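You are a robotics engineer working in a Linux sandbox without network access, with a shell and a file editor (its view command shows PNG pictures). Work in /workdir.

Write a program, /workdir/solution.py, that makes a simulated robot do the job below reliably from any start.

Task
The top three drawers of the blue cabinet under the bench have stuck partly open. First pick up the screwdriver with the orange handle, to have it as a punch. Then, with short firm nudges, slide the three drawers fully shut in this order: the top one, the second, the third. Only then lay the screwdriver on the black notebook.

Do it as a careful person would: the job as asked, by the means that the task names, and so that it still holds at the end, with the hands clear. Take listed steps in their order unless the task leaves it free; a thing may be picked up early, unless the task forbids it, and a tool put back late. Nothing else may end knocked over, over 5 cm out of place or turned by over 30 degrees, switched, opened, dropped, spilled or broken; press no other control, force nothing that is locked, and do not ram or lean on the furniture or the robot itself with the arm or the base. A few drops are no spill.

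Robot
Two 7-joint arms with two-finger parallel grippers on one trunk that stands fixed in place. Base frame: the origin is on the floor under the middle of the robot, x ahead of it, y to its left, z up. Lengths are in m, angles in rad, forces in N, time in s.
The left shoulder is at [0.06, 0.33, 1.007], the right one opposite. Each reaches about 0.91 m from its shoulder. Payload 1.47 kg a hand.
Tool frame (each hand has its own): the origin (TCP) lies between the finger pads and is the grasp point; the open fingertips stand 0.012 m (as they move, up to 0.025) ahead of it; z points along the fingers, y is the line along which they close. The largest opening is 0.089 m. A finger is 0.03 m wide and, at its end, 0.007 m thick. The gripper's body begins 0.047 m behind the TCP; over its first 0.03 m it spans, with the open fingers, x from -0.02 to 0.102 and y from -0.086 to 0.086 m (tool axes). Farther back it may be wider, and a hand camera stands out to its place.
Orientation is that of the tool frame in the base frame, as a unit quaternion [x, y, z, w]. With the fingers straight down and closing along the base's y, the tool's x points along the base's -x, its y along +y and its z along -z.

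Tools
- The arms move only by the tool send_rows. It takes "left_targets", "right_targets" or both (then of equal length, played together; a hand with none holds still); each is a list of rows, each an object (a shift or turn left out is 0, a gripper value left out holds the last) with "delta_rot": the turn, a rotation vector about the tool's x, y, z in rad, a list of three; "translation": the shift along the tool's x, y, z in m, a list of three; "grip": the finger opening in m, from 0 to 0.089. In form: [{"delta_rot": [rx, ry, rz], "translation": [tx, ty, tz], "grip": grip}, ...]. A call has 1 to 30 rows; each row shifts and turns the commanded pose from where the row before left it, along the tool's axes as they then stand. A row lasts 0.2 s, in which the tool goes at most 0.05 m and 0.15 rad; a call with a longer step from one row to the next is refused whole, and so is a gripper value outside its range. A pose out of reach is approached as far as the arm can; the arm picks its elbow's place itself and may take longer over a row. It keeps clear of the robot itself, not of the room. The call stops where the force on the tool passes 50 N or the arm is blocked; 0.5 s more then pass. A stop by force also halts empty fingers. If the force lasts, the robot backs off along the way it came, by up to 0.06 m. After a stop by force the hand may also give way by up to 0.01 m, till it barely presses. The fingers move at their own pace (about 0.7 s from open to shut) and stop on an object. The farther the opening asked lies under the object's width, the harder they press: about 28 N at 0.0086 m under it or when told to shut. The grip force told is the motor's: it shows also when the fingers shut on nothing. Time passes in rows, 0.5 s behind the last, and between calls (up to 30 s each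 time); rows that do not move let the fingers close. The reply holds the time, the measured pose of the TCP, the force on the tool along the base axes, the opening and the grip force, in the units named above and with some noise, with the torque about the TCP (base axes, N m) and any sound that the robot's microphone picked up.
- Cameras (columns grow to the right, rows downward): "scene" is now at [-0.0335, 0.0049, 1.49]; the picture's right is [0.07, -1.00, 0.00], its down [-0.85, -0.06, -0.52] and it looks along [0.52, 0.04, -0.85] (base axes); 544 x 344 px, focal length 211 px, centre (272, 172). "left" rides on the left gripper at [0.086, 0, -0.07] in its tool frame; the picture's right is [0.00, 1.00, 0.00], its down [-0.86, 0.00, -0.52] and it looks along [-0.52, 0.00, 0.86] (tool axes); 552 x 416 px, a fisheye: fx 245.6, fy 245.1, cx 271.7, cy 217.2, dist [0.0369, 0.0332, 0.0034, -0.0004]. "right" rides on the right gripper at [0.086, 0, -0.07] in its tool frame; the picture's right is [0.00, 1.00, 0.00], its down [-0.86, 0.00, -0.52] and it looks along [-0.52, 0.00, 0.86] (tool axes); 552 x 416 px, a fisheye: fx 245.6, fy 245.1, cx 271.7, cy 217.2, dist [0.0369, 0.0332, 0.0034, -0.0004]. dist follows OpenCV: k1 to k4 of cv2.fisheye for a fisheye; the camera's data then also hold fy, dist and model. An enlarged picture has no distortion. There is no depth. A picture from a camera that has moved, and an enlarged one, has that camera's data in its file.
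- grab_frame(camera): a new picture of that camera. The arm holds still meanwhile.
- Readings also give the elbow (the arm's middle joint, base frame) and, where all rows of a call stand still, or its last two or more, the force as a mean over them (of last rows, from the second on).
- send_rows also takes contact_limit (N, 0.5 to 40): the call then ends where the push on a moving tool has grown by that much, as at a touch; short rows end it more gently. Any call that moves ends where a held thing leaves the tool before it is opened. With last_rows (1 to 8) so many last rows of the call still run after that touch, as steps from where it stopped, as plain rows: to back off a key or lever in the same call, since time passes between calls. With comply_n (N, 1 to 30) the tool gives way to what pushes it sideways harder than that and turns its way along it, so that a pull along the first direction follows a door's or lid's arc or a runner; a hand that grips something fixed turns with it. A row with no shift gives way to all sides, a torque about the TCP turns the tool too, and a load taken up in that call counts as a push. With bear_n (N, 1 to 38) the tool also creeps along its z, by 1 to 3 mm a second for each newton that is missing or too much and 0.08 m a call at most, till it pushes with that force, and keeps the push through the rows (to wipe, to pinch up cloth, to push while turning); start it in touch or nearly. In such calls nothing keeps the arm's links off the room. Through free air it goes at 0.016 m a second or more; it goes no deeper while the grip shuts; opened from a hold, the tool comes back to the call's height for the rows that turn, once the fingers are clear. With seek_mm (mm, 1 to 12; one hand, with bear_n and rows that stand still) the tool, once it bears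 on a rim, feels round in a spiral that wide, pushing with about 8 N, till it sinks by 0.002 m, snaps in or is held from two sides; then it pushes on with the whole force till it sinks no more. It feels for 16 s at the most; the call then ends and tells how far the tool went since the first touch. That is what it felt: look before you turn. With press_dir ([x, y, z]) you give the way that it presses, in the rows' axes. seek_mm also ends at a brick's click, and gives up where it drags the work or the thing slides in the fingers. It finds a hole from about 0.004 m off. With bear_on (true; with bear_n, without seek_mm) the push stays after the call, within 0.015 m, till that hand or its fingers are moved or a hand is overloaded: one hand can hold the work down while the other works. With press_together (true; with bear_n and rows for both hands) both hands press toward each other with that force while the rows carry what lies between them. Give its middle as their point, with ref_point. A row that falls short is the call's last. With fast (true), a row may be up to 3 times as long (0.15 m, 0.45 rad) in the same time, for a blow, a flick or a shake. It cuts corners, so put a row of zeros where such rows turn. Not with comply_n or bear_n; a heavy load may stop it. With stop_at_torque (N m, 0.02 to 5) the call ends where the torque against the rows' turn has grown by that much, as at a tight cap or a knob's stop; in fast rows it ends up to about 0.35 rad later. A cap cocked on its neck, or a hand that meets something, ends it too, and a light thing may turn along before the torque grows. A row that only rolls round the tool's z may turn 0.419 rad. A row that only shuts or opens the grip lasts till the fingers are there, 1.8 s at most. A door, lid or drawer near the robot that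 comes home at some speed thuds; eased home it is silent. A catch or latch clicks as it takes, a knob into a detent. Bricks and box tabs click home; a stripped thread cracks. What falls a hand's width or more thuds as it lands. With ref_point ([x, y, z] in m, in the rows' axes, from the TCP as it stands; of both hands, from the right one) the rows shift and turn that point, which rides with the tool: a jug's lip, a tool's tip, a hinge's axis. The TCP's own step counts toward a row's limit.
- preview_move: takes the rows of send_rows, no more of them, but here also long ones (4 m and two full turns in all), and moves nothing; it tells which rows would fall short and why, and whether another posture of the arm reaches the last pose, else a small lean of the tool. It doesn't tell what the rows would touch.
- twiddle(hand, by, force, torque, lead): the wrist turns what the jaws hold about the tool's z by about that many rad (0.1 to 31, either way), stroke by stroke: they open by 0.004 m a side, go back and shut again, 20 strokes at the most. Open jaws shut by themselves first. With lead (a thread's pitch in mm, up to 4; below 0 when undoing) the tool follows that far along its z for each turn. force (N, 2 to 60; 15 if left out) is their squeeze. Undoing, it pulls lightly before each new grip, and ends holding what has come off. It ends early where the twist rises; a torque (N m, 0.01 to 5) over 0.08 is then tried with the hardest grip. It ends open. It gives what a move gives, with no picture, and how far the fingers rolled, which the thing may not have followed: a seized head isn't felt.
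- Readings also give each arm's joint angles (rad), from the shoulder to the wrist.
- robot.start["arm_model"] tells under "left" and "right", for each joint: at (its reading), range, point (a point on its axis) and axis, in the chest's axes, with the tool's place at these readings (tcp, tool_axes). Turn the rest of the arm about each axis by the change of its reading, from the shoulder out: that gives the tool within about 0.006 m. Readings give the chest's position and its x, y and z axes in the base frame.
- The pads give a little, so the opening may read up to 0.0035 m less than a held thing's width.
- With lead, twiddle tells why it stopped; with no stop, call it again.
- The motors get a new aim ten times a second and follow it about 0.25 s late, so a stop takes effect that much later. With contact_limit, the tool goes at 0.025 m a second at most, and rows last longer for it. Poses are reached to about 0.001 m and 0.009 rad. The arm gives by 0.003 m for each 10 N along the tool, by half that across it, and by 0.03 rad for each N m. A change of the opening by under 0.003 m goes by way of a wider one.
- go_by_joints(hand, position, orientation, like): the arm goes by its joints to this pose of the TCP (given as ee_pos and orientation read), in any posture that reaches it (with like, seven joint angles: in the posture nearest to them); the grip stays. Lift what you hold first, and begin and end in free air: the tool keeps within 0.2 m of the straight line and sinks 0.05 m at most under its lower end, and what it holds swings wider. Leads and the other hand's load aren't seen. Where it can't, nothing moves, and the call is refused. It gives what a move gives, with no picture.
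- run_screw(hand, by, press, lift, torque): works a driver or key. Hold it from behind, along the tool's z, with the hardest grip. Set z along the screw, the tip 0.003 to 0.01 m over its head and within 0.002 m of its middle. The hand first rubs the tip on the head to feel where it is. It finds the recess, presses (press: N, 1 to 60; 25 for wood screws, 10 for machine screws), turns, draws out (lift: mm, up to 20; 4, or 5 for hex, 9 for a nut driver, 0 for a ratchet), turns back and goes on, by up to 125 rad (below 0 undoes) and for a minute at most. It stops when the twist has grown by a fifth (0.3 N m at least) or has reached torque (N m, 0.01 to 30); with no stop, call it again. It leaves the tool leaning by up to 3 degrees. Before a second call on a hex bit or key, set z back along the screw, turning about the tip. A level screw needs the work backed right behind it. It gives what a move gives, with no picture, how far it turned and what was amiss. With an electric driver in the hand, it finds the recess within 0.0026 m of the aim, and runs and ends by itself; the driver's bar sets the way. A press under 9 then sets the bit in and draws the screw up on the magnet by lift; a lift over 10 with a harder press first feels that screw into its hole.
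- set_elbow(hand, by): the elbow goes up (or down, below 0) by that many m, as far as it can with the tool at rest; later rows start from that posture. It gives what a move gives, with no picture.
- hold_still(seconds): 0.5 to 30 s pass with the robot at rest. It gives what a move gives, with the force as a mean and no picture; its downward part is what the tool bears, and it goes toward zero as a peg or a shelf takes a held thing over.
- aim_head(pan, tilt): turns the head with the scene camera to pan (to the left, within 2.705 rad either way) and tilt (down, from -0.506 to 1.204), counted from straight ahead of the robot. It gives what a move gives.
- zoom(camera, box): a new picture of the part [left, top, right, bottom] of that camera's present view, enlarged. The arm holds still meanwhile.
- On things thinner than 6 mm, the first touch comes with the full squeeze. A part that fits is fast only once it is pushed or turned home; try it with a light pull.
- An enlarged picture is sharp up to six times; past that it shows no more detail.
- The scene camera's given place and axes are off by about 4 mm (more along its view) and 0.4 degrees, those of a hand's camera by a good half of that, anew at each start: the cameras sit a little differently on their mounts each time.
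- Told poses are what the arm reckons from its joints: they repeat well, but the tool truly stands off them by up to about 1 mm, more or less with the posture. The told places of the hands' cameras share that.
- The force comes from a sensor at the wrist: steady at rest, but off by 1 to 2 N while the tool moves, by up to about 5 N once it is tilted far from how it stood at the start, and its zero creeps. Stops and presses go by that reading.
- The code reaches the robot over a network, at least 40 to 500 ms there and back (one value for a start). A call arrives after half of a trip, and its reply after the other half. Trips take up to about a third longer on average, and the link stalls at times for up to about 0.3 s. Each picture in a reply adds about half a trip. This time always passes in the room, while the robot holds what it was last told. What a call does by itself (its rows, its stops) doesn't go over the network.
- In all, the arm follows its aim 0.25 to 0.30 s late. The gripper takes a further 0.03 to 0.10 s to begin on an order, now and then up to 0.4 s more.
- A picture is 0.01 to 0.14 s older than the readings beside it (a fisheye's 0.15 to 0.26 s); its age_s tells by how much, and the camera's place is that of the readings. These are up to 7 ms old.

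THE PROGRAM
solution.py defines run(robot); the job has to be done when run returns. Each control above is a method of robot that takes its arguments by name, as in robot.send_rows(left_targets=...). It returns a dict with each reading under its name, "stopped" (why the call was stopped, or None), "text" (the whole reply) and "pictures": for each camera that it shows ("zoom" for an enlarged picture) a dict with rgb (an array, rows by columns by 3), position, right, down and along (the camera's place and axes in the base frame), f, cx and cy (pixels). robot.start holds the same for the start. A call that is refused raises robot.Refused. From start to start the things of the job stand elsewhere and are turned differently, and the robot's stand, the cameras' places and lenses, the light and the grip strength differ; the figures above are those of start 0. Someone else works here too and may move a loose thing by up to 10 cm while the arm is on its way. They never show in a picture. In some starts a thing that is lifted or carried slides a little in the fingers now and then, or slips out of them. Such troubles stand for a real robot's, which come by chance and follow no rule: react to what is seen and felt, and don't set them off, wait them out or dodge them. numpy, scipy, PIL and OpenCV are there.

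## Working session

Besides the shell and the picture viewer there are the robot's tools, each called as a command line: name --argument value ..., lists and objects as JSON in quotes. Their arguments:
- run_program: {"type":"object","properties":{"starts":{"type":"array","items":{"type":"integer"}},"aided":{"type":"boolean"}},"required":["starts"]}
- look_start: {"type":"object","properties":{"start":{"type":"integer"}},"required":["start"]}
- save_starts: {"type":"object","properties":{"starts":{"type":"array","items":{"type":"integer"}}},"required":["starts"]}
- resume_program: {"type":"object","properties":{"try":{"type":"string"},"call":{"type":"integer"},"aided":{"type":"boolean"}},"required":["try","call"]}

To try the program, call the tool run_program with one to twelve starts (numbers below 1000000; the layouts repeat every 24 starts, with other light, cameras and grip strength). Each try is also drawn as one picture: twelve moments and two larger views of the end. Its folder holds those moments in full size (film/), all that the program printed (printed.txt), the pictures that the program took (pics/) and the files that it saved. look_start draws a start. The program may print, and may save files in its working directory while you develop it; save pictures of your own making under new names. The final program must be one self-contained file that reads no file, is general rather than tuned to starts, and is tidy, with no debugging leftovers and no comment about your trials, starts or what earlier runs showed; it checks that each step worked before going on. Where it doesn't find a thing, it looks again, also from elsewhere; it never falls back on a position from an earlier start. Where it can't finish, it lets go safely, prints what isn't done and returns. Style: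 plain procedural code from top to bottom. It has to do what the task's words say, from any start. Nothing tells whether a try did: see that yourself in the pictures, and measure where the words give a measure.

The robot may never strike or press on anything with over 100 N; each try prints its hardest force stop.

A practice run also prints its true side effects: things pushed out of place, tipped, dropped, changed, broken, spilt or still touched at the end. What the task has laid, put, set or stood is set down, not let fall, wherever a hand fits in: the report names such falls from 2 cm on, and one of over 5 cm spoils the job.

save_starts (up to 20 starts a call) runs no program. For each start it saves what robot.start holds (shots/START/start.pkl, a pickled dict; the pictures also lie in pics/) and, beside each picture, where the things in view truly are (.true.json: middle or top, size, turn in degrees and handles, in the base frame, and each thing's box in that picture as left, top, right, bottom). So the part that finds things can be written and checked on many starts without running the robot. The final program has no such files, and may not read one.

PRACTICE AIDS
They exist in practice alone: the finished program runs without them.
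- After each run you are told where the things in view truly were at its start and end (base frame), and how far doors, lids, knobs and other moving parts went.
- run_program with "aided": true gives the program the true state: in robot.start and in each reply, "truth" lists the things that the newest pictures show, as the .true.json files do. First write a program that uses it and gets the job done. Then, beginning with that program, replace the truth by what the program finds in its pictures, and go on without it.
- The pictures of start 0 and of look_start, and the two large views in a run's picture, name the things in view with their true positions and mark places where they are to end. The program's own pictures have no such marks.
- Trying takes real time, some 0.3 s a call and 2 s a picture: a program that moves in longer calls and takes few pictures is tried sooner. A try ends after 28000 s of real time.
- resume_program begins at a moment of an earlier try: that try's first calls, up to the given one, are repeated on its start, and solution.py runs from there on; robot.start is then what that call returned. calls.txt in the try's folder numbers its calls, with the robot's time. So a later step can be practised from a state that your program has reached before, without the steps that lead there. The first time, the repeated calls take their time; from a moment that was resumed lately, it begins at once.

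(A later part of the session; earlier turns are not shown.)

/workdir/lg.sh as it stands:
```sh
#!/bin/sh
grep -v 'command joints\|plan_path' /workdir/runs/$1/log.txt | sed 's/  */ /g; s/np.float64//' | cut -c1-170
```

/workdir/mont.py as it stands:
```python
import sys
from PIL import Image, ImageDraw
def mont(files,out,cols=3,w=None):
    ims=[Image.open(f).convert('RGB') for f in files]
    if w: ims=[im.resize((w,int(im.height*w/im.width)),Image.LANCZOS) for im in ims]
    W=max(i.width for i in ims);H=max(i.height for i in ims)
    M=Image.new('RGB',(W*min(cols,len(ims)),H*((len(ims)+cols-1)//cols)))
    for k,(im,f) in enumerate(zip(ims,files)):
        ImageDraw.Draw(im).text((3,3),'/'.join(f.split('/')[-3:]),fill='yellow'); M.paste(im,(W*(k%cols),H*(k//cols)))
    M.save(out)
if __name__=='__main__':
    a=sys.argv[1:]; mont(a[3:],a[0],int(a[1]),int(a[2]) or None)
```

run_program --starts '[1,3,4,5,6,8,9,10,12,13,15,16]' --aided true

```text
start 1: the program ran to its end; ended at 144 s after 104 calls; force stops 0; side effects: none; picture: runs/016_start1/film.png
truly, at the start (base frame, m): cross screwdriver middle [0.7, -0.204, 0.915], turned -68.0 degrees; top drawer cabinet drawer middle [0.693, 0.0, 0.706], slid to 0.08 (shut 0.0, open 0.375); second drawer cabinet drawer middle [0.673, 0.0, 0.634], slid to 0.1 (shut 0.0, open 0.375); third drawer cabinet drawer middle [0.653, 0.0, 0.562], slid to 0.12 (shut 0.0, open 0.375); notebook middle [0.658, 0.394, 0.906], turned -11.0 degrees
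truly, at the end (base frame, m): cross screwdriver middle [0.661, 0.398, 0.928], turned -70.0 degrees; top drawer cabinet drawer middle [0.773, 0.0, 0.706], slid to 0.0 (shut 0.0, open 0.375); second drawer cabinet drawer middle [0.773, 0.0, 0.634], slid to -0.0 (shut 0.0, open 0.375); third drawer cabinet drawer middle [0.773, 0.0, 0.562], slid to -0.0 (shut 0.0, open 0.375); notebook middle [0.658, 0.394, 0.906], turned -11.0 degrees
truly, parts that move: top drawer cabinet drawer slides from 0 (shut) to 375 (open) mm: 80 at the start, 0 to 80 on the way, 0 at the end; second drawer cabinet drawer slides from 0 (shut) to 375 (open) mm: 100 at the start, 0 to 100 on the way, -0 at the end; third drawer cabinet drawer slides from 0 (shut) to 375 (open) mm: 120 at the start, 0 to 120 on the way, -0 at the end; bath start button slides from 0 (shut) to 4 (open) mm: -0 at the start, -0 to -0 on the way, -0 at the end; bath timer dial turns from 0 (shut) to 90 (open) degrees: 0 at the start, 0 to 0 on the way, 0 at the end; extractor switch turns from 0 (shut) to 90 (open) degrees: 0 at the start, 0 to 0 on the way, 0 at the end; park button slides from 0 (shut) to 4 (open) mm: -0 at the start, -0 to -0 on the way, -0 at the end; reset button slides from 0 (shut) to 4 (open) mm: -0 at the start, -0 to -0 on the way, -0 at the end
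Done: the three drawers are shut and the screwdriver lies on the notebook.

start 3: the program ran to its end; ended at 184 s after 136 calls; force stops 0; side effects: none; picture: runs/016_start3/film.png
truly, at the start (base frame, m): cross screwdriver middle [0.771, -0.066, 0.915], turned -124.0 degrees; top drawer cabinet drawer middle [0.743, -0.05, 0.706], slid to 0.08 (shut 0.0, open 0.375); second drawer cabinet drawer middle [0.723, -0.05, 0.634], slid to 0.1 (shut 0.0, open 0.375); third drawer cabinet drawer middle [0.703, -0.05, 0.562], slid to 0.12 (shut 0.0, open 0.375); notebook middle [0.74, 0.175, 0.906], turned 169.0 degrees
truly, at the end (base frame, m): cross screwdriver middle [0.713, 0.156, 0.928], turned 34.0 degrees; top drawer cabinet drawer middle [0.823, -0.05, 0.706], slid to 0.0 (shut 0.0, open 0.375); second drawer cabinet drawer middle [0.823, -0.05, 0.634], slid to -0.0 (shut 0.0, open 0.375); third drawer cabinet drawer middle [0.823, -0.05, 0.562], slid to -0.0 (shut 0.0, open 0.375); notebook middle [0.74, 0.175, 0.906], turned 169.0 degrees
truly, parts that move: top drawer cabinet drawer slides from 0 (shut) to 375 (open) mm: 80 at the start, 0 to 80 on the way, 0 at the end; second drawer cabinet drawer slides from 0 (shut) to 375 (open) mm: 100 at the start, -0 to 100 on the way, -0 at the end; third drawer cabinet drawer slides from 0 (shut) to 375 (open) mm: 120 at the start, 0 to 120 on the way, -0 at the end; gauge plunger slides from 0 (shut) to 25 (open) mm: -0 at the start, -0 to -0 on the way, -0 at the end; emergency stop slides from 0 (shut) to 8 (open) mm: 0 at the start, 0 to 0 on the way, 0 at the end; bath timer dial turns from 0 (shut) to 90 (open) degrees: 0 at the start, 0 to 0 on the way, 0 at the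 end; main switch turns from 0 (shut) to 90 (open) degrees: 90 at the start, 90 to 90 on the way, 90 at the end; reset button slides from 0 (shut) to 4 (open) mm: -0 at the start, -0 to -0 on the way, -0 at the end
Done: the three drawers are shut and the screwdriver lies on the notebook.

start 4: the program ran to its end; ended at 55 s after 30 calls; force stops 0; side effects: none; picture: runs/016_start4/film.png
truly, at the start (base frame, m): cross screwdriver middle [0.558, -0.235, 0.915], turned 146.0 degrees; top drawer cabinet drawer middle [0.593, -0.1, 0.706], slid to 0.08 (shut 0.0, open 0.375); second drawer cabinet drawer middle [0.573, -0.1, 0.634], slid to 0.1 (shut 0.0, open 0.375); third drawer cabinet drawer middle [0.553, -0.1, 0.562], slid to 0.12 (shut 0.0, open 0.375); notebook middle [0.6, 0.159, 0.906], turned -174.0 degrees
truly, at the end (base frame, m): cross screwdriver middle [0.707, 0.078, 0.914], turned 106.0 degrees; top drawer cabinet drawer middle [0.593, -0.1, 0.706], slid to 0.08 (shut 0.0, open 0.375); second drawer cabinet drawer middle [0.573, -0.1, 0.634], slid to 0.1 (shut 0.0, open 0.375); third drawer cabinet drawer middle [0.553, -0.1, 0.562], slid to 0.12 (shut 0.0, open 0.375); notebook middle [0.598, 0.159, 0.906], turned -174.0 degrees
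truly, parts that move: top drawer cabinet drawer slides from 0 (shut) to 375 (open) mm: 80 at the start, 80 to 80 on the way, 80 at the end; second drawer cabinet drawer slides from 0 (shut) to 375 (open) mm: 100 at the start, 100 to 100 on the way, 100 at the end; third drawer cabinet drawer slides from 0 (shut) to 375 (open) mm: 120 at the start, 120 to 120 on the way, 120 at the end; start button slides from 0 (shut) to 4 (open) mm: -0 at the start, -0 to -0 on the way, -0 at the end; parts scale tare button slides from 0 (shut) to 2 (open) mm: -0 at the start, -0 to -0 on the way, -0 at the end; bath timer dial turns from 0 (shut) to 90 (open) degrees: 0 at the start, 0 to 0 on the way, 0 at the end; bath start button slides from 0 (shut) to 4 (open) mm: -0 at the start, -0 to -0 on the way, -0 at the end; gauge plunger slides from 0 (shut) to 25 (open) mm: -0 at the start, -0 to -0 on the way, -0 at the end
Trying again: the screwdriver slipped out of the fingers.
Trying again: no grasp reaches the screwdriver.
Trying again: no grasp reaches the screwdriver.
Trying again: no grasp reaches the screwdriver.
Trying again: no grasp reaches the screwdriver.
Trying again: no grasp reaches the screwdriver.
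Trying again: no grasp reaches the screwdriver.
Stopped, as too many steps went wrong. Not done: shutting the top drawer, shutting the second drawer, shutting the third drawer, laying the screwdriver on the notebook.

start 5: the program ran to its end; ended at 164 s after 122 calls; force stops 0; side effects: none; picture: runs/016_start5/film.png
truly, at the start (base frame, m): cross screwdriver middle [0.605, -0.225, 0.915], turned -80.0 degrees; top drawer cabinet drawer middle [0.593, -0.2, 0.706], slid to 0.08 (shut 0.0, open 0.375); second drawer cabinet drawer middle [0.573, -0.2, 0.634], slid to 0.1 (shut 0.0, open 0.375); third drawer cabinet drawer middle [0.553, -0.2, 0.562], slid to 0.12 (shut 0.0, open 0.375); notebook middle [0.6, 0.167, 0.906], turned 30.0 degrees; bath timer dial middle [0.792, -0.465, 0.97], turned to 0.0 degrees (shut 0.0, open 90.0); parts scale tare button middle [0.779, -0.34, 0.919], slid to -0.0 (shut 0.0, open 0.002)
truly, at the end (base frame, m): cross screwdriver middle [0.607, 0.166, 0.928], turned 74.0 degrees; top drawer cabinet drawer middle [0.673, -0.2, 0.706], slid to 0.0 (shut 0.0, open 0.375); second drawer cabinet drawer middle [0.673, -0.2, 0.634], slid to -0.0 (shut 0.0, open 0.375); third drawer cabinet drawer middle [0.673, -0.2, 0.562], slid to -0.0 (shut 0.0, open 0.375); notebook middle [0.6, 0.167, 0.906], turned 30.0 degrees
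truly, parts that move: top drawer cabinet drawer slides from 0 (shut) to 375 (open) mm: 80 at the start, 0 to 80 on the way, 0 at the end; second drawer cabinet drawer slides from 0 (shut) to 375 (open) mm: 100 at the start, -0 to 100 on the way, -0 at the end; third drawer cabinet drawer slides from 0 (shut) to 375 (open) mm: 120 at the start, 0 to 120 on the way, -0 at the end; bath timer dial turns from 0 (shut) to 90 (open) degrees: 0 at the start, 0 to 0 on the way, 0 at the end; parts scale tare button slides from 0 (shut) to 2 (open) mm: -0 at the start, -0 to -0 on the way, -0 at the end; start button slides from 0 (shut) to 4 (open) mm: -0 at the start, -0 to -0 on the way, -0 at the end; gauge plunger slides from 0 (shut) to 25 (open) mm: -0 at the start, -0 to -0 on the way, -0 at the end; emergency stop slides from 0 (shut) to 8 (open) mm: 0 at the start, 0 to 0 on the way, 0 at the end
Trying again: the fingers did not come down round the handle.
Done: the three drawers are shut and the screwdriver lies on the notebook.

start 6: the program ran to its end; ended at 195 s after 121 calls; force stops 0; side effects: none; picture: runs/016_start6/film.png
truly, at the start (base frame, m): cross screwdriver middle [0.777, -0.067, 0.915], turned 180.0 degrees; top drawer cabinet drawer middle [0.793, -0.2, 0.706], slid to 0.08 (shut 0.0, open 0.375); second drawer cabinet drawer middle [0.773, -0.2, 0.634], slid to 0.1 (shut 0.0, open 0.375); third drawer cabinet drawer middle [0.753, -0.2, 0.562], slid to 0.12 (shut 0.0, open 0.375); notebook middle [0.745, 0.21, 0.906], turned 176.0 degrees
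truly, at the end (base frame, m): cross screwdriver middle [0.75, 0.214, 0.921], turned -49.0 degrees; top drawer cabinet drawer middle [0.873, -0.2, 0.706], slid to 0.0 (shut 0.0, open 0.375); second drawer cabinet drawer middle [0.873, -0.2, 0.634], slid to -0.0 (shut 0.0, open 0.375); third drawer cabinet drawer middle [0.873, -0.2, 0.562], slid to -0.0 (shut 0.0, open 0.375); notebook middle [0.745, 0.21, 0.906], turned 176.0 degrees
truly, parts that move: top drawer cabinet drawer slides from 0 (shut) to 375 (open) mm: 80 at the start, 0 to 80 on the way, 0 at the end; second drawer cabinet drawer slides from 0 (shut) to 375 (open) mm: 100 at the start, 0 to 100 on the way, -0 at the end; third drawer cabinet drawer slides from 0 (shut) to 375 (open) mm: 120 at the start, 0 to 120 on the way, -0 at the end; gauge plunger slides from 0 (shut) to 25 (open) mm: -0 at the start, -0 to -0 on the way, -0 at the end; emergency stop slides from 0 (shut) to 8 (open) mm: 0 at the start, 0 to 0 on the way, 0 at the end; reset button slides from 0 (shut) to 4 (open) mm: -0 at the start, -0 to -0 on the way, -0 at the end; main switch turns from 0 (shut) to 90 (open) degrees: 90 at the start, 90 to 90 on the way, 90 at the end; park button slides from 0 (shut) to 4 (open) mm: -0 at the start, -0 to -0 on the way, -0 at the end
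Trying again: the screwdriver slipped out of the fingers.
Looking from elsewhere: a move was stopped (right hand): the held thing left the tool; the commanded pose is now the measured one.
Done: the three drawers are shut and the screwdriver lies on the notebook.

start 8: the program ran to its end; ended at 147 s after 111 calls; force stops 0; side effects: none; picture: runs/016_start8/film.png
truly, at the start (base frame, m): cross screwdriver middle [0.564, -0.057, 0.915], turned 132.0 degrees; top drawer cabinet drawer middle [0.593, -0.1, 0.706], slid to 0.08 (shut 0.0, open 0.375); second drawer cabinet drawer middle [0.573, -0.1, 0.634], slid to 0.1 (shut 0.0, open 0.375); third drawer cabinet drawer middle [0.553, -0.1, 0.562], slid to 0.12 (shut 0.0, open 0.375); notebook middle [0.571, 0.329, 0.906], turned -35.0 degrees
truly, at the end (base frame, m): cross screwdriver middle [0.576, 0.329, 0.928], turned 85.0 degrees; top drawer cabinet drawer middle [0.673, -0.1, 0.706], slid to 0.0 (shut 0.0, open 0.375); second drawer cabinet drawer middle [0.673, -0.1, 0.634], slid to -0.0 (shut 0.0, open 0.375); third drawer cabinet drawer middle [0.673, -0.1, 0.562], slid to -0.0 (shut 0.0, open 0.375); notebook middle [0.571, 0.329, 0.906], turned -35.0 degrees
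truly, parts that move: top drawer cabinet drawer slides from 0 (shut) to 375 (open) mm: 80 at the start, 0 to 80 on the way, 0 at the end; second drawer cabinet drawer slides from 0 (shut) to 375 (open) mm: 100 at the start, 0 to 100 on the way, -0 at the end; third drawer cabinet drawer slides from 0 (shut) to 375 (open) mm: 120 at the start, 0 to 120 on the way, -0 at the end; start button slides from 0 (shut) to 4 (open) mm: -0 at the start, -0 to -0 on the way, -0 at the end; focus button slides from 0 (shut) to 4 (open) mm: -0 at the start, -0 to -0 on the way, -0 at the end; bath timer dial turns from 0 (shut) to 90 (open) degrees: 0 at the start, 0 to 0 on the way, 0 at the end; bath start button slides from 0 (shut) to 4 (open) mm: -0 at the start, -0 to -0 on the way, -0 at the end; park button slides from 0 (shut) to 4 (open) mm: -0 at the start, -0 to -0 on the way, -0 at the end
Trying again: the notebook or the screwdriver has shifted.
Done: the three drawers are shut and the screwdriver lies on the notebook.

start 9: the program ran to its end; ended at 131 s after 103 calls; force stops 0; side effects: none; picture: runs/016_start9/film.png
truly, at the start (base frame, m): cross screwdriver middle [0.621, -0.011, 0.915], turned -30.0 degrees; top drawer cabinet drawer middle [0.593, -0.1, 0.706], slid to 0.08 (shut 0.0, open 0.375); second drawer cabinet drawer middle [0.573, -0.1, 0.634], slid to 0.1 (shut 0.0, open 0.375); third drawer cabinet drawer middle [0.553, -0.1, 0.562], slid to 0.12 (shut 0.0, open 0.375); notebook middle [0.56, 0.195, 0.906], turned -176.0 degrees
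truly, at the end (base frame, m): cross screwdriver middle [0.535, 0.195, 0.928], turned 62.0 degrees; top drawer cabinet drawer middle [0.673, -0.1, 0.706], slid to 0.0 (shut 0.0, open 0.375); second drawer cabinet drawer middle [0.673, -0.1, 0.634], slid to -0.0 (shut 0.0, open 0.375); third drawer cabinet drawer middle [0.673, -0.1, 0.562], slid to -0.0 (shut 0.0, open 0.375); notebook middle [0.56, 0.195, 0.906], turned -176.0 degrees
truly, parts that move: top drawer cabinet drawer slides from 0 (shut) to 375 (open) mm: 80 at the start, 0 to 80 on the way, 0 at the end; second drawer cabinet drawer slides from 0 (shut) to 375 (open) mm: 100 at the start, 0 to 100 on the way, -0 at the end; third drawer cabinet drawer slides from 0 (shut) to 375 (open) mm: 120 at the start, 0 to 120 on the way, -0 at the end; start button slides from 0 (shut) to 4 (open) mm: -0 at the start, -0 to -0 on the way, -0 at the end; focus button slides from 0 (shut) to 4 (open) mm: -0 at the start, -0 to -0 on the way, -0 at the end; gauge plunger slides from 0 (shut) to 25 (open) mm: -0 at the start, -0 to -0 on the way, -0 at the end; emergency stop slides from 0 (shut) to 8 (open) mm: 0 at the start, 0 to 0 on the way, 0 at the end; reset button slides from 0 (shut) to 4 (open) mm: -0 at the start, -0 to -0 on the way, -0 at the end
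Done: the three drawers are shut and the screwdriver lies on the notebook.

start 10: the program ran to its end; ended at 198 s after 117 calls; force stops 0; side effects: none; picture: runs/016_start10/film.png
truly, at the start (base frame, m): cross screwdriver middle [0.636, -0.279, 0.915], turned 74.0 degrees; top drawer cabinet drawer middle [0.593, -0.15, 0.706], slid to 0.08 (shut 0.0, open 0.375); second drawer cabinet drawer middle [0.573, -0.15, 0.634], slid to 0.1 (shut 0.0, open 0.375); third drawer cabinet drawer middle [0.553, -0.15, 0.562], slid to 0.12 (shut 0.0, open 0.375); notebook middle [0.617, 0.172, 0.906], turned 119.0 degrees; emergency stop middle [0.8, 0.084, 0.984], slid to 0.0 (shut 0.0, open 0.008); reset button middle [0.795, 0.164, 0.962], slid to -0.0 (shut 0.0, open 0.004); gauge plunger middle [0.821, -0.055, 1.088], slid to -0.0 (shut 0.0, open 0.025)
truly, at the end (base frame, m): cross screwdriver middle [0.617, 0.174, 0.928], turned 58.0 degrees; top drawer cabinet drawer middle [0.673, -0.15, 0.706], slid to -0.0 (shut 0.0, open 0.375); second drawer cabinet drawer middle [0.673, -0.15, 0.634], slid to -0.0 (shut 0.0, open 0.375); third drawer cabinet drawer middle [0.673, -0.15, 0.562], slid to -0.0 (shut 0.0, open 0.375); notebook middle [0.617, 0.172, 0.906], turned 119.0 degrees
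truly, parts that move: top drawer cabinet drawer slides from 0 (shut) to 375 (open) mm: 80 at the start, 0 to 80 on the way, -0 at the end; second drawer cabinet drawer slides from 0 (shut) to 375 (open) mm: 100 at the start, -0 to 100 on the way, -0 at the end; third drawer cabinet drawer slides from 0 (shut) to 375 (open) mm: 120 at the start, 0 to 120 on the way, -0 at the end; emergency stop slides from 0 (shut) to 8 (open) mm: 0 at the start, 0 to 0 on the way, 0 at the end; reset button slides from 0 (shut) to 4 (open) mm: -0 at the start, -0 to -0 on the way, -0 at the end; gauge plunger slides from 0 (shut) to 25 (open) mm: -0 at the start, -0 to -0 on the way, -0 at the end; start button slides from 0 (shut) to 4 (open) mm: -0 at the start, -0 to -0 on the way, -0 at the end; focus button slides from 0 (shut) to 4 (open) mm: -0 at the start, -0 to -0 on the way, -0 at the end
Trying again: the fingers did not come down round the handle.
Done: the three drawers are shut and the screwdriver lies on the notebook.

start 12: the program ran to its end; ended at 153 s after 109 calls; force stops 0; side effects: none; picture: runs/016_start12/film.png
truly, at the start (base frame, m): cross screwdriver middle [0.581, -0.298, 0.915], turned -173.0 degrees; top drawer cabinet drawer middle [0.593, -0.15, 0.706], slid to 0.08 (shut 0.0, open 0.375); second drawer cabinet drawer middle [0.573, -0.15, 0.634], slid to 0.1 (shut 0.0, open 0.375); third drawer cabinet drawer middle [0.553, -0.15, 0.562], slid to 0.12 (shut 0.0, open 0.375); notebook middle [0.571, 0.101, 0.906], turned 135.0 degrees
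truly, at the end (base frame, m): cross screwdriver middle [0.57, 0.103, 0.928], turned 15.0 degrees; top drawer cabinet drawer middle [0.673, -0.15, 0.706], slid to 0.0 (shut 0.0, open 0.375); second drawer cabinet drawer middle [0.673, -0.15, 0.634], slid to -0.0 (shut 0.0, open 0.375); third drawer cabinet drawer middle [0.673, -0.15, 0.562], slid to -0.0 (shut 0.0, open 0.375); notebook middle [0.571, 0.101, 0.906], turned 135.0 degrees
truly, parts that move: top drawer cabinet drawer slides from 0 (shut) to 375 (open) mm: 80 at the start, 0 to 80 on the way, 0 at the end; second drawer cabinet drawer slides from 0 (shut) to 375 (open) mm: 100 at the start, -0 to 100 on the way, -0 at the end; third drawer cabinet drawer slides from 0 (shut) to 375 (open) mm: 120 at the start, 0 to 120 on the way, -0 at the end; start button slides from 0 (shut) to 4 (open) mm: -0 at the start, -0 to -0 on the way, -0 at the end; focus button slides from 0 (shut) to 4 (open) mm: -0 at the start, -0 to -0 on the way, -0 at the end; park button slides from 0 (shut) to 4 (open) mm: -0 at the start, -0 to -0 on the way, -0 at the end; gauge plunger slides from 0 (shut) to 25 (open) mm: -0 at the start, -0 to -0 on the way, -0 at the end; emergency stop slides from 0 (shut) to 8 (open) mm: 0 at the start, 0 to 0 on the way, 0 at the end
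Done: the three drawers are shut and the screwdriver lies on the notebook.

start 13: the program ran to its end; ended at 289 s after 194 calls; force stops 0; side effects: none; picture: runs/016_start13/film.png
truly, at the start (base frame, m): cross screwdriver middle [0.607, 0.021, 0.915], turned -175.0 degrees; top drawer cabinet drawer middle [0.593, -0.05, 0.706], slid to 0.08 (shut 0.0, open 0.375); second drawer cabinet drawer middle [0.573, -0.05, 0.634], slid to 0.1 (shut 0.0, open 0.375); third drawer cabinet drawer middle [0.553, -0.05, 0.562], slid to 0.12 (shut 0.0, open 0.375); notebook middle [0.631, 0.24, 0.906], turned 156.0 degrees
truly, at the end (base frame, m): cross screwdriver middle [0.632, 0.235, 0.925], turned 34.0 degrees; top drawer cabinet drawer middle [0.673, -0.05, 0.706], slid to -0.0 (shut 0.0, open 0.375); second drawer cabinet drawer middle [0.673, -0.05, 0.634], slid to -0.0 (shut 0.0, open 0.375); third drawer cabinet drawer middle [0.673, -0.05, 0.562], slid to -0.0 (shut 0.0, open 0.375); notebook middle [0.632, 0.24, 0.906], turned 156.0 degrees
truly, parts that move: top drawer cabinet drawer slides from 0 (shut) to 375 (open) mm: 80 at the start, 0 to 80 on the way, -0 at the end; second drawer cabinet drawer slides from 0 (shut) to 375 (open) mm: 100 at the start, -0 to 100 on the way, -0 at the end; third drawer cabinet drawer slides from 0 (shut) to 375 (open) mm: 120 at the start, 0 to 120 on the way, -0 at the end; start button slides from 0 (shut) to 4 (open) mm: -0 at the start, -0 to -0 on the way, -0 at the end; focus button slides from 0 (shut) to 4 (open) mm: -0 at the start, -0 to -0 on the way, -0 at the end; park button slides from 0 (shut) to 4 (open) mm: -0 at the start, -0 to -0 on the way, -0 at the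 end; reset button slides from 0 (shut) to 4 (open) mm: -0 at the start, -0 to -0 on the way, -0 at the end; bath timer dial turns from 0 (shut) to 90 (open) degrees: 0 at the start, 0 to 0 on the way, 0 at the end
Looking from elsewhere: the screwdriver slipped out of the fingers.
Trying again: the screwdriver slipped out of the fingers.
Looking from elsewhere: a move was stopped (left hand): the held thing left the tool; the commanded pose is now the measured one.
Trying again: the fingers did not come down round the handle.
Trying again: the notebook or the screwdriver has shifted.
Done: the three drawers are shut and the screwdriver lies on the notebook.

start 15: the program ran to its end; ended at 0 s after 0 calls; force stops 0; side effects: none; picture: runs/016_start15/film.png
truly, at the start (base frame, m): cross screwdriver middle [0.554, -0.117, 0.915], turned 30.0 degrees; top drawer cabinet drawer middle [0.561, -0.136, 0.706], slid to 0.08 (shut 0.0, open 0.375); second drawer cabinet drawer middle [0.547, -0.122, 0.634], slid to 0.1 (shut 0.0, open 0.375); third drawer cabinet drawer middle [0.532, -0.108, 0.562], slid to 0.12 (shut 0.0, open 0.375); notebook middle [0.813, 0.064, 0.906], turned 105.0 degrees; bath timer dial middle [0.514, -0.464, 0.97], turned to 0.0 degrees (shut 0.0, open 90.0); parts scale tare button middle [0.593, -0.367, 0.919], slid to -0.0 (shut 0.0, open 0.002); bath start button middle [0.44, -0.539, 0.965], slid to -0.0 (shut 0.0, open 0.004)
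truly, at the end (base frame, m): cross screwdriver middle [0.554, -0.117, 0.915], turned 30.0 degrees; top drawer cabinet drawer middle [0.561, -0.136, 0.706], slid to 0.08 (shut 0.0, open 0.375); second drawer cabinet drawer middle [0.547, -0.122, 0.634], slid to 0.1 (shut 0.0, open 0.375); third drawer cabinet drawer middle [0.532, -0.108, 0.562], slid to 0.12 (shut 0.0, open 0.375); notebook middle [0.813, 0.064, 0.906], turned 105.0 degrees; bath timer dial middle [0.514, -0.464, 0.97], turned to 0.0 degrees (shut 0.0, open 90.0); parts scale tare button middle [0.593, -0.367, 0.919], slid to -0.0 (shut 0.0, open 0.002); bath start button middle [0.44, -0.539, 0.965], slid to -0.0 (shut 0.0, open 0.004)
truly, parts that move: top drawer cabinet drawer slides from 0 (shut) to 375 (open) mm: 80 at the start, 80 to 80 on the way, 80 at the end; second drawer cabinet drawer slides from 0 (shut) to 375 (open) mm: 100 at the start, 100 to 100 on the way, 100 at the end; third drawer cabinet drawer slides from 0 (shut) to 375 (open) mm: 120 at the start, 120 to 120 on the way, 120 at the end; bath timer dial turns from 0 (shut) to 90 (open) degrees: 0 at the start, 0 to 0 on the way, 0 at the end; parts scale tare button slides from 0 (shut) to 2 (open) mm: -0 at the start, -0 to -0 on the way, -0 at the end; bath start button slides from 0 (shut) to 4 (open) mm: -0 at the start, -0 to -0 on the way, -0 at the end
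Looking from elsewhere: the right arm found no way to its next place.
Looking from elsewhere: the right arm found no way to its next place.
Looking from elsewhere: the right arm found no way to its next place.
Looking from elsewhere: the right arm found no way to its next place.
Looking from elsewhere: the right arm found no way to its next place.
Looking from elsewhere: the right arm found no way to its next place.
Looking from elsewhere: the right arm found no way to its next place.
Stopped, as the notebook and the screwdriver and the drawers' pulls could not be found. Not done: shutting the top drawer, shutting the second drawer, shutting the third drawer, laying the screwdriver on the notebook.

start 16: the program ran to its end; ended at 239 s after 151 calls; force stops 0; side effects: none; picture: runs/016_start16/film.png
truly, at the start (base frame, m): cross screwdriver middle [0.585, -0.292, 0.915], turned -111.0 degrees; top drawer cabinet drawer middle [0.593, -0.1, 0.706], slid to 0.08 (shut 0.0, open 0.375); second drawer cabinet drawer middle [0.573, -0.1, 0.634], slid to 0.1 (shut 0.0, open 0.375); third drawer cabinet drawer middle [0.553, -0.1, 0.562], slid to 0.12 (shut 0.0, open 0.375); notebook middle [0.599, 0.298, 0.906], turned 70.0 degrees; emergency stop middle [0.8, 0.134, 0.984], slid to 0.0 (shut 0.0, open 0.008)
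truly, at the end (base frame, m): cross screwdriver middle [0.597, 0.302, 0.928], turned 24.0 degrees; top drawer cabinet drawer middle [0.673, -0.1, 0.706], slid to -0.0 (shut 0.0, open 0.375); second drawer cabinet drawer middle [0.673, -0.1, 0.634], slid to -0.0 (shut 0.0, open 0.375); third drawer cabinet drawer middle [0.673, -0.1, 0.562], slid to -0.0 (shut 0.0, open 0.375); notebook middle [0.599, 0.298, 0.906], turned 70.0 degrees
truly, parts that move: top drawer cabinet drawer slides from 0 (shut) to 375 (open) mm: 80 at the start, 0 to 80 on the way, -0 at the end; second drawer cabinet drawer slides from 0 (shut) to 375 (open) mm: 100 at the start, 0 to 100 on the way, -0 at the end; third drawer cabinet drawer slides from 0 (shut) to 375 (open) mm: 120 at the start, 0 to 120 on the way, -0 at the end; emergency stop slides from 0 (shut) to 8 (open) mm: 0 at the start, 0 to 0 on the way, 0 at the end; start button slides from 0 (shut) to 4 (open) mm: -0 at the start, -0 to -0 on the way, -0 at the end; focus button slides from 0 (shut) to 4 (open) mm: -0 at the start, -0 to -0 on the way, -0 at the end; park button slides from 0 (shut) to 4 (open) mm: -0 at the start, -0 to -0 on the way, -0 at the end; extractor switch turns from 0 (shut) to 90 (open) degrees: 0 at the start, 0 to 0 on the way, 0 at the end
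Trying again: the fingers did not come down round the handle.
Trying again: the fingers did not come down round the handle.
Trying again: the fingers did not come down round the handle.
Trying again: the fingers did not come down round the handle.
Done: the three drawers are shut and the screwdriver lies on the notebook.
```

```bash
cd /workdir && ./lg.sh 016_start4 | head -24; echo; ./lg.sh 016_start6 | grep -v "^.*find_hold.* 0.0 " | tail -n 42; head -12 runs/016_start15/log.txt | cut -c1-200
```

```text
[ 6.5 #0] travel left cost 0.34 at [-0.233 0.757 1.22 ] q [-0.166 -0.277 -0.679 1.507 -0.179 1.847 1.466] (0.0s)
[ 8.0 #0] travel right cost 0.06 at [-0.144 0.05 1.217] q [ 0.915 -0.389 0.054 1.796 -0.291 1.515 -2.186] (0.0s)
[ 8.0 #1] find_openings [0.078 0.098 0.117] eye [-0.25 0.05 1.25] origin [ 0.478 -0.098 0. ] yaw -0.40 (0.0s)
[ 8.0 #1] find_notebook [0.118 0.263 0.913] 96 err [-1.756 5.077] -0.2 (0.9s)
[ 8.0 #1] centre_cabinet True origin [ 0.478 -0.101 0. ] (0.0s)
[ 8.0 #1] find_screwdriver [ 0.126 -0.161 0.915] 146 err [-1.297 3.966 0. ] 0.1 (0.2s)
[ 8.0 #1] choose_grasp ('right', 1, (0.3267993877991494)) (7.8s)
[ 20.9 #1] travel right cost 0.28 at [ 0.139 -0.17 1.018] q [ 0.014 0.499 0.032 1.199 0.139 1.655 -2.509] (0.0s)
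[ 20.9 #2] find_screwdriver [ 0.128 -0.163 0.915] 145 err [-0.057 1.964 0. ] -0.8 (0.2s)
[ 25.9 #2] command right [ 0.131 -0.165 0.929] F [0.3, -0.1, 0.4] gap 0.0601 (0.0s)
[ 25.9 #3] find_screwdriver [ 0.128 -0.164 0.915] 145 err [0.631 1.15 0. ] -0.5 (0.2s)
[ 27.4 #4] find_hold mid [-0.659 0. 15.52 ] pitch 18.5 true mid [-0.728 -0.581 14.619] pitch 18.9 y -0.03 0.08 0.1 0.12 (0.2s)
[ 29.4 #5] find_hold mid [-0.527 0. 14.368] pitch 18.8 true mid [-1.247 -0.199 14.586] pitch 18.0 y -0.01 0.08 0.1 0.12 (0.2s)
[ 29.4 #5] plan_nudges 0 cost 0.71 axis [ 0.966 0.089 -0.243] fingers [ 0.313 -0.864 -0.394] hinge load 0.00 (0.2s)
>>> Trying again: the screwdriver slipped out of the fingers.
[ 38.2 #5] travel right cost 0.17 at [-0.144 0.05 1.217] q [ 1.749 -0.474 -0.496 1.773 -0.587 1.659 -1.939] (0.0s)
[ 38.2 #6] find_openings [0.079 0.098 0.119] eye [-0.249 0.05 1.25 ] origin [ 0.477 -0.101 0. ] yaw -0.34 (0.0s)
[ 38.2 #6] find_notebook [0.115 0.264 0.913] 96 err [-4.117 2.941] 0.2 (1.0s)
[ 38.2 #6] find_screwdriver [0.246 0.125 0.915] 105 err [ 1.065 -0.899 -2. ] -0.8 (0.2s)
[ 38.2 #6] choose_grasp None (0.1s)
>>> Trying again: no grasp reaches the screwdriver.
[ 40.5 #6] travel right cost 0.10 at [-0.144 0.05 1.217] q [ 1.75 -0.477 -0.493 1.775 -0.587 1.661 -1.936] (0.0s)
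[ 40.5 #7] find_openings [0.078 0.098 0.118] eye [-0.251 0.05 1.25 ] origin [ 0.478 -0.101 0. ] yaw -0.30 (0.0s)
[ 40.5 #7] find_notebook [0.115 0.264 0.913] 96 err [-3.112 3.716] 0.5 (0.9s)

[ 50.6 #5] travel right cost 0.34 at [-0.428 -0.448 1.22 ] q [-0.166 -0.279 -0.678 1.51 -0.18 1.847 1.467] (0.0s)
[ 58.1 #5] travel left cost 2.98 at [0.033 0.279 1.019] q [ 0.368 0.786 0.009 0.798 0.032 1.392 -1.803] (0.0s)
[ 58.1 #6] find_screwdriver [0.043 0.273 0.915] -124 err [ 4.151 -2.207 0. ] 0.2 (0.2s)
[ 63.4 #6] command left [0.042 0.275 0.93 ] F [0.1, -0.2, -0.1] gap 0.06 (0.0s)
[ 63.4 #7] find_screwdriver [0.043 0.275 0.915] -124 err [ 3.893 -0.188 0. ] 0.0 (0.2s)
[ 66.4 #8] find_hold mid [ 1.199 0. 12.761] pitch 2.9 true mid [ 2.159 0.35 14.237] pitch 11.0 y 0.08 0.08 0.1 0.12 (0.2s)
[ 69.1 #9] find_hold mid [ 0.705 0. 14.221] pitch 3.2 true mid [ 1.87 -0.415 12.531] pitch 12.1 y 0.08 0.08 0.1 0.12 (0.2s)
[ 69.1 #9] plan_nudges 0 cost 0.42 axis [ 1. -0. 0.] fingers [ 0.057 -0.998 -0.004] hinge load -0.00 (0.2s)
[ 78.8 #9] travel left cost 0.42 at [-0.237 0.254 0.737] q [-0.363 0.992 0.46 2.16 1.507 1.189 -1.447] (0.4s)
[ 78.8 #10] find_hold mid [ 1.794 0. 16.106] pitch 12.3 true mid [ 2.301 0.376 13.556] pitch 20.3 y 0.02 0.08 0.1 0.12 (0.2s)
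[ 80.9 #10] plan_nudges 0 cost 0.22 axis [1. 0. 0.] fingers [ 0.214 -0.977 -0.003] hinge load 0.00 (0.2s)
[ 83.8 #10] travel left cost 0.22 at [-0.24 0.195 0.737] q [-0.487 1.162 0.73 2.199 1.734 0.924 -1.738] (0.1s)
[ 83.8 #11] find_hold mid [ 1.224 0. 16.364] pitch 12.2 true mid [ 1.3 0.009 13.887] pitch 19.9 y 0.01 0.08 0.1 0.12 (0.2s)
[ 88.0 #12] find_hold mid [ 1.724 0. 17.011] pitch 11.6 true mid [ 1.768 0.126 14.09 ] pitch 18.9 y 0.01 0.0528 0.1 0.12 (0.2s)
[ 92.2 #13] find_hold mid [ 0.455 0. 16.872] pitch 11.3 true mid [ 0.731 -0.645 15.026] pitch 18.4 y 0.01 0.0315 0.1 0.12 (0.2s)
[ 95.2 #13] command left [-0.149 0.194 0.737] F [-1.1, 0.2, -1.7] gap 0.034 heard: click (0.0s)
[ 100.2 #13] command left [-0.142 0.193 0.736] F [-1.1, -0.7, -1.6] gap 0.034 stopped in row 9 ( (0.0s)
[ 101.6 #13] plan_nudges 1 cost 0.48 axis [ 0.966 0. -0.259] fingers [ 0.189 -0.981 -0.053] hinge load 0.00 (0.2s)
[ 105.7 #13] travel left cost 0.48 at [-0.254 0.256 0.706] q [-0.451 1.069 0.525 2.242 1.639 1.067 -1.428] (0.1s)
[ 105.7 #14] find_hold mid [-0.075 0. 17.061] pitch 11.0 true mid [ 0.958 -0.252 14.77 ] pitch 18.0 y 0.03 -0.0 0.1 0.12 (0.2s)
[ 110.1 #15] find_hold mid [ 0.588 0. 16.831] pitch 10.3 true mid [ 1.582 0.706 14.071] pitch 16.9 y 0.00 -0.0 0.0756 0.12 (0.2s)
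[ 114.4 #16] find_hold mid [-0.844 0. 17.619] pitch 10.3 true mid [ 1.021 -0.314 13.895] pitch 17.5 y 0.02 -0.0 0.0549 0.12 (0.2s)
[ 121.8 #17] command left [-0.143 0.252 0.708] F [-0.2, -1.0, -0.9] gap 0.034 heard: click (0.0s)
[ 126.7 #17] command left [-0.134 0.251 0.707] F [-1.4, -1.0, -1.5] gap 0.034 stopped in row 9 ( (0.0s)
[ 128.0 #17] plan_nudges 2 cost 0.88 axis [ 1. -0. 0.] fingers [ 0.165 -0.756 -0.634] hinge load -0.00 (0.2s)
[ 136.6 #17] travel left cost 0.88 at [-0.279 0.013 0.603] q [ 0.26 1.471 0.698 1.83 -0.189 -0.56 0.442] (0.3s)
[ 157.9 #22] command left [-0.145 0.008 0.599] F [-0.1, -1.0, -0.9] gap 0.0332 heard: click (0.0s)
[ 163.9 #22] command left [-0.138 0.008 0.598] F [-1.3, -0.9, -0.8] gap 0.0332 stopped in row 10 (0.0s)
[ 172.1 #22] go_to halved 2 (0.0s)
[ 173.9 #22] go_to halved 2 (0.0s)
[ 173.9 #22] travel left cost 1.06 at [-0.144 0.13 1.137] q [ 0.149 0.513 1.025 1.179 -0.767 1.482 -2.08 ] (0.4s)
[ 173.9 #23] find_openings [0.013 0.003 0.001] eye [-0.247 0.127 1.172] origin [ 0.675 -0.213 0. ] yaw -0.88 (0.0s)
[ 173.9 #23] find_notebook [0.069 0.419 0.913] 86 err [ 5.037 -5.412] -0.2 (1.1s)
[ 179.0 #23] travel left cost 0.80 at [0.029 0.463 1.033] q [-0.156 0.721 0.521 0.905 -0.294 1.527 -0.614] (0.0s)
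[ 179.0 #24] find_notebook [0.067 0.426 0.913] 86 err [3.694 1.404] -0.4 (0.9s)
[ 187.4 #25] command left [0.03 0.468 0.942] F [-0.1, -0.2, 0.2] gap 0.0324 stopped in row 14 (0.0s)
[ 190.8 #26] find_screwdriver [0.036 0.472 0.928] -50 err [3.876 2.53 0. ] -0.8 (0.2s)
[ 194.5 #26] travel left cost 0.93 at [-0.204 0.05 1.137] q [ 1.03 0.445 -0.071 1.058 -0.28 1.42 -2.176] (0.0s)
[ 194.5 #27] find_openings [0.002 0.014 0. ] eye [-0.309 0.051 1.171] origin [ 0.674 -0.213 0. ] yaw -0.64 (0.0s)
[ 194.5 #27] find_notebook [0.067 0.414 0.913] 86 err [ 0.591 -9.713] 0.1 (1.1s)
[ 194.5 #27] find_screwdriver [0.034 0.462 0.928] -49 err [-0.364 -7.715 0. ] 0.1 (0.2s)
>>> Done: the three drawers are shut and the screwdriver lies on the notebook.
[   0.0 #0] plan_path right None (9.3s)
[   0.0 #0] plan_path right None (12.3s)
[   0.0 #0] plan_path right None (10.8s)
[   0.0 #0] plan_path right None (11.4s)
[   0.0 #0] plan_path right None (9.2s)
>>> Looking from elsewhere: the right arm found no way to its next place.
[   0.0 #0] plan_path right None (10.3s)
[   0.0 #0] plan_path right None (10.8s)
[   0.0 #0] plan_path right None (10.9s)
[   0.0 #0] plan_path right None (10.2s)
[   0.0 #0] plan_path right None (11.1s)
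>>> Looking from elsewhere: the right arm found no way to its next place.
```

View /workdir/runs/016_start4/film.png

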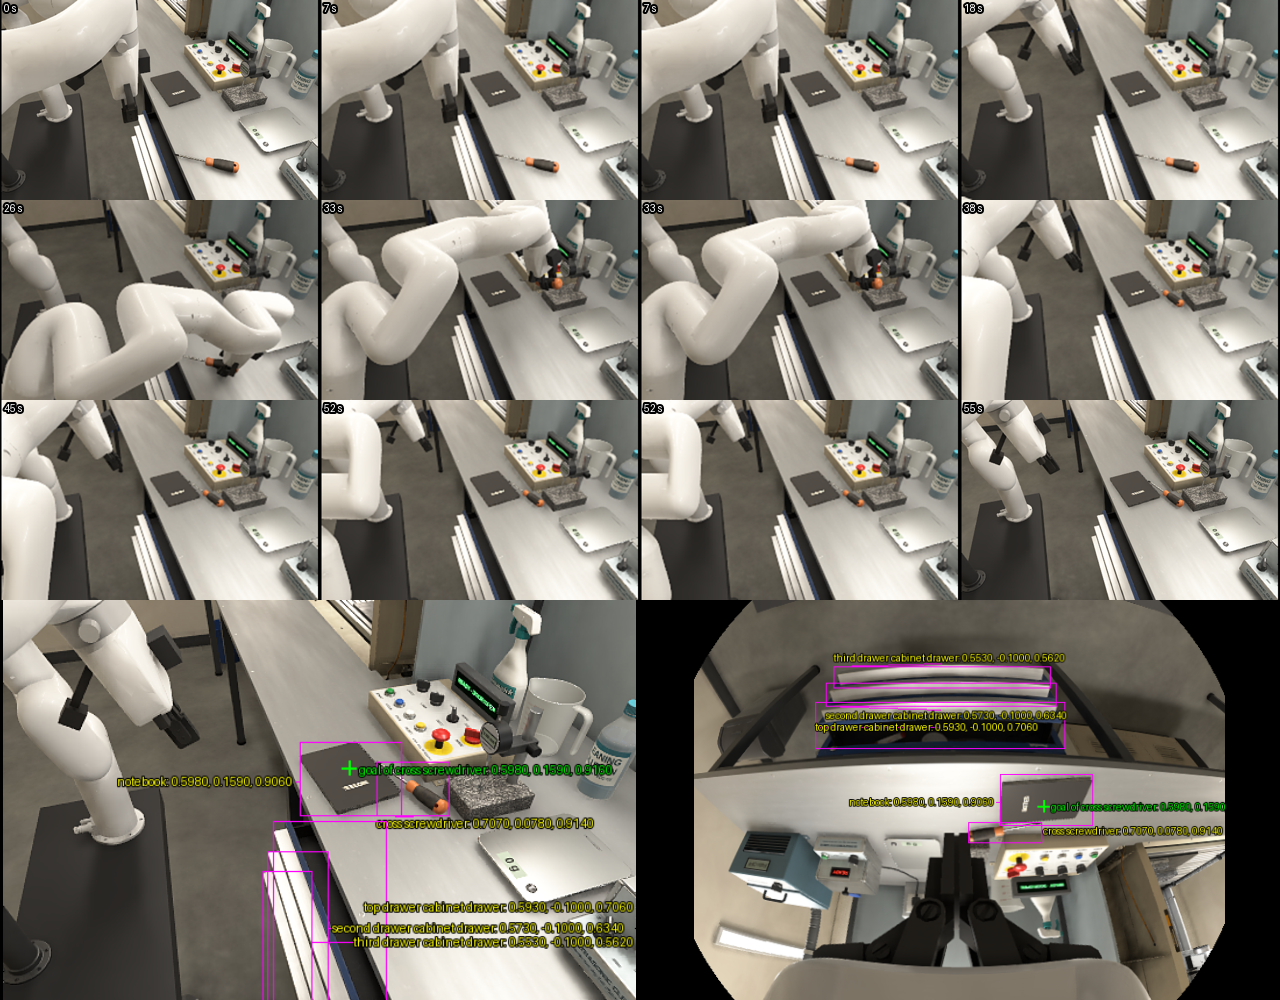

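```bash
cd /workdir && for r in 4 6 13; do echo == $r; grep -B7 -A5 "slipped" runs/016_start$r/log.txt | sed 's/  */ /g' | cut -c1-165; done; ls runs/016_start4/film; sed -n 12,22p runs/016_start4/calls.txt
```

```text
== 4
[ 25.9 #2] command right [ 0.131 -0.165 0.929] F [0.3, -0.1, 0.4] gap 0.0601 (0.0s)
[ 25.9 #3] find_screwdriver [ 0.128 -0.164 0.915] 145 err [0.631 1.15 0. ] -0.5 (0.2s)
[ 27.4 #4] find_hold mid [-0.659 0. 15.52 ] pitch 18.5 true mid [-0.728 -0.581 14.619] pitch 18.9 y -0.03 0.08 0.1 0.12 (0.2s)
[ 29.4 #5] find_hold mid [-0.527 0. 14.368] pitch 18.8 true mid [-1.247 -0.199 14.586] pitch 18.0 y -0.01 0.08 0.1 0.12 (0.2s)
[ 29.4 #5] plan_nudges 0 cost 0.71 axis [ 0.966 0.089 -0.243] fingers [ 0.313 -0.864 -0.394] hinge load 0.00 (0.2s)
[ 29.4 #5] plan_path right 7 (1.2s)
[ 33.1 #5] command joints right off 0.068 (0.0s)
>>> Trying again: the screwdriver slipped out of the fingers.
[ 35.5 #5] plan_path right 1 (0.0s)
[ 38.2 #5] command joints right off 0.070 (0.0s)
[ 38.2 #5] travel right cost 0.17 at [-0.144 0.05 1.217] q [ 1.749 -0.474 -0.496 1.773 -0.587 1.659 -1.939] (0.0s)
[ 38.2 #6] find_openings [0.079 0.098 0.119] eye [-0.249 0.05 1.25 ] origin [ 0.477 -0.101 0. ] yaw -0.34 (0.0s)
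[ 38.2 #6] find_notebook [0.115 0.264 0.913] 96 err [-4.117 2.941] 0.2 (1.0s)
== 6
[ 15.6 #1] command joints right off 0.058 (0.0s)
[ 18.3 #1] command joints right off 0.025 (0.0s)
[ 18.3 #1] travel right cost 0.63 at [0.114 0.144 1.014] q [ 0.877 0.8 -0.759 1.243 0.38 0.612 0.239] (0.0s)
[ 18.3 #2] find_screwdriver [0.152 0.146 0.915] 179 err [-0.875 0.598 0. ] -0.9 (0.2s)
[ 23.6 #2] command right [0.14 0.147 0.929] F [-0.2, -0.2, 0.2] gap 0.06 (0.0s)
[ 23.6 #3] find_screwdriver [0.152 0.145 0.915] 179 err [-1.253 -0.039 0. ] -0.8 (0.2s)
[ 25.9 #4] find_hold mid [-0.265 0. 19.748] pitch -36.7 true mid [ 1.407 -0.018 19.471] pitch -35.9 y 0.02 0.08 0.1 0.12 (0.2s)
>>> Trying again: the screwdriver slipped out of the fingers.
[ 28.8 #4] plan_path right 2 (0.0s)
>>> Looking from elsewhere: a move was stopped (right hand): the held thing left the tool; the commanded pose is now the measured one.
[ 30.0 #4] plan_path right 2 (0.0s)
[ 32.6 #4] command joints right off 0.016 (0.0s)
[ 35.1 #4] command joints right off 0.026 (0.0s)
== 13
[ 124.5 #17] command joints left off 0.065 (0.0s)
[ 125.7 #17] command joints left off 0.073 (0.0s)
[ 127.0 #17] command joints left off 0.011 (0.0s)
[ 128.9 #17] command joints left off 0.052 (0.0s)
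[ 128.9 #17] go_to halved 2 (0.0s)
[ 131.3 #17] command joints left off 0.036 (0.0s)
[ 131.3 #17] go_to halved 2 (0.0s)
>>> Looking from elsewhere: the screwdriver slipped out of the fingers.
[ 133.6 #17] plan_path left 1 (0.0s)
[ 135.9 #17] command joints left off 0.021 (0.0s)
[ 135.9 #17] travel left cost 0.14 at [-0.144 0.3 1.217] q [ 1.133 -0.873 -0.268 2.054 -0.51 1.68 -2.331] (0.0s)
[ 135.9 #18] find_openings [ 0.001 -0.002 -0.001] eye [-0.257 0.3 1.251] origin [ 0.484 -0.061 0. ] yaw -0.06 (0.0s)
[ 135.9 #18] find_notebook [0.151 0.303 0.913] 66 err [3.655 2. ] 0.0 (1.1s)
--
[ 171.8 #26] plan_path left 1 (0.0s)
[ 174.1 #26] command joints left off 0.004 (0.0s)
[ 174.1 #26] travel left cost 0.40 at [0.146 0.358 1.029] q [ 0.509 0.381 -0.577 1.431 0.208 1.39 -1.588] (0.0s)
[ 174.1 #27] find_screwdriver [0.138 0.362 0.928] -85 err [ 0.638 3.667 -1. ] 3.3 (0.3s)
[ 179.2 #27] command left [0.137 0.363 0.939] F [0.5, 0.1, 0.0] gap 0.0595 (0.0s)
[ 179.2 #28] find_screwdriver [0.138 0.363 0.928] -85 err [ 0.803 4.051 -1. ] 2.7 (0.2s)
[ 181.0 #29] find_hold mid [-0.92 0. 13.152] pitch 2.3 true mid [ 4.309 -0.295 10.274] pitch 7.5 y 0.08 -0.0 0.0004 -0.0 (0.2s)
>>> Trying again: the screwdriver slipped out of the fingers.
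[ 183.1 #29] plan_path left 1 (0.0s)
>>> Looking from elsewhere: a move was stopped (left hand): the held thing left the tool; the commanded pose is now the measured one.
[ 184.0 #29] plan_path left 1 (0.0s)
[ 186.3 #29] command joints left off 0.021 (0.0s)
[ 186.3 #29] travel left cost 0.15 at [-0.144 0.3 1.217] q [ 1.126 -0.854 -0.288 2.044 -0.513 1.66 -2.355] (0.0s)
00_0s.png
01_7s.png
02_7s.png
03_18s.png
04_26s.png
05_33s.png
06_33s.png
07_38s.png
08_45s.png
09_52s.png
10_52s.png
11_55s.png
12 27.5 s grab_frame
13 29.4 s send_rows
14 29.5 s grab_frame
15 33.1 s go_by_joints
16 35.5 s go_by_joints
17 38.2 s go_by_joints
18 38.2 s grab_frame
19 40.5 s go_by_joints
20 40.6 s grab_frame
21 43.0 s go_by_joints
22 43.1 s grab_frame
```

```bash
cd /workdir && ls runs/016_start13/film runs/016_start4/pics | head -40; python3 mont.py m.png 2 800 runs/016_start4/film/05_33s.png runs/016_start4/film/07_38s.png; ls runs/016_start4 runs/016_start4/pics | wc -l
```

```text
runs/016_start13/film:
00_0s.png
01_28s.png
02_45s.png
03_62s.png
04_78s.png
05_98s.png
06_124s.png
07_148s.png
08_174s.png
09_210s.png
10_249s.png
11_289s.png

runs/016_start4/pics:
000_left.json
000_left.png
000_right.json
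000_right.png
000_scene.json
000_scene.png
005_right.json
005_right.png
009_right.json
009_right.png
013_right.json
013_right.png
015_right.json
015_right.png
017_right.json
017_right.png
023_right.json
023_right.png
025_right.json
025_right.png
027_right.json
027_right.png
030_right.json
030_right.png
032_right.json
52
```

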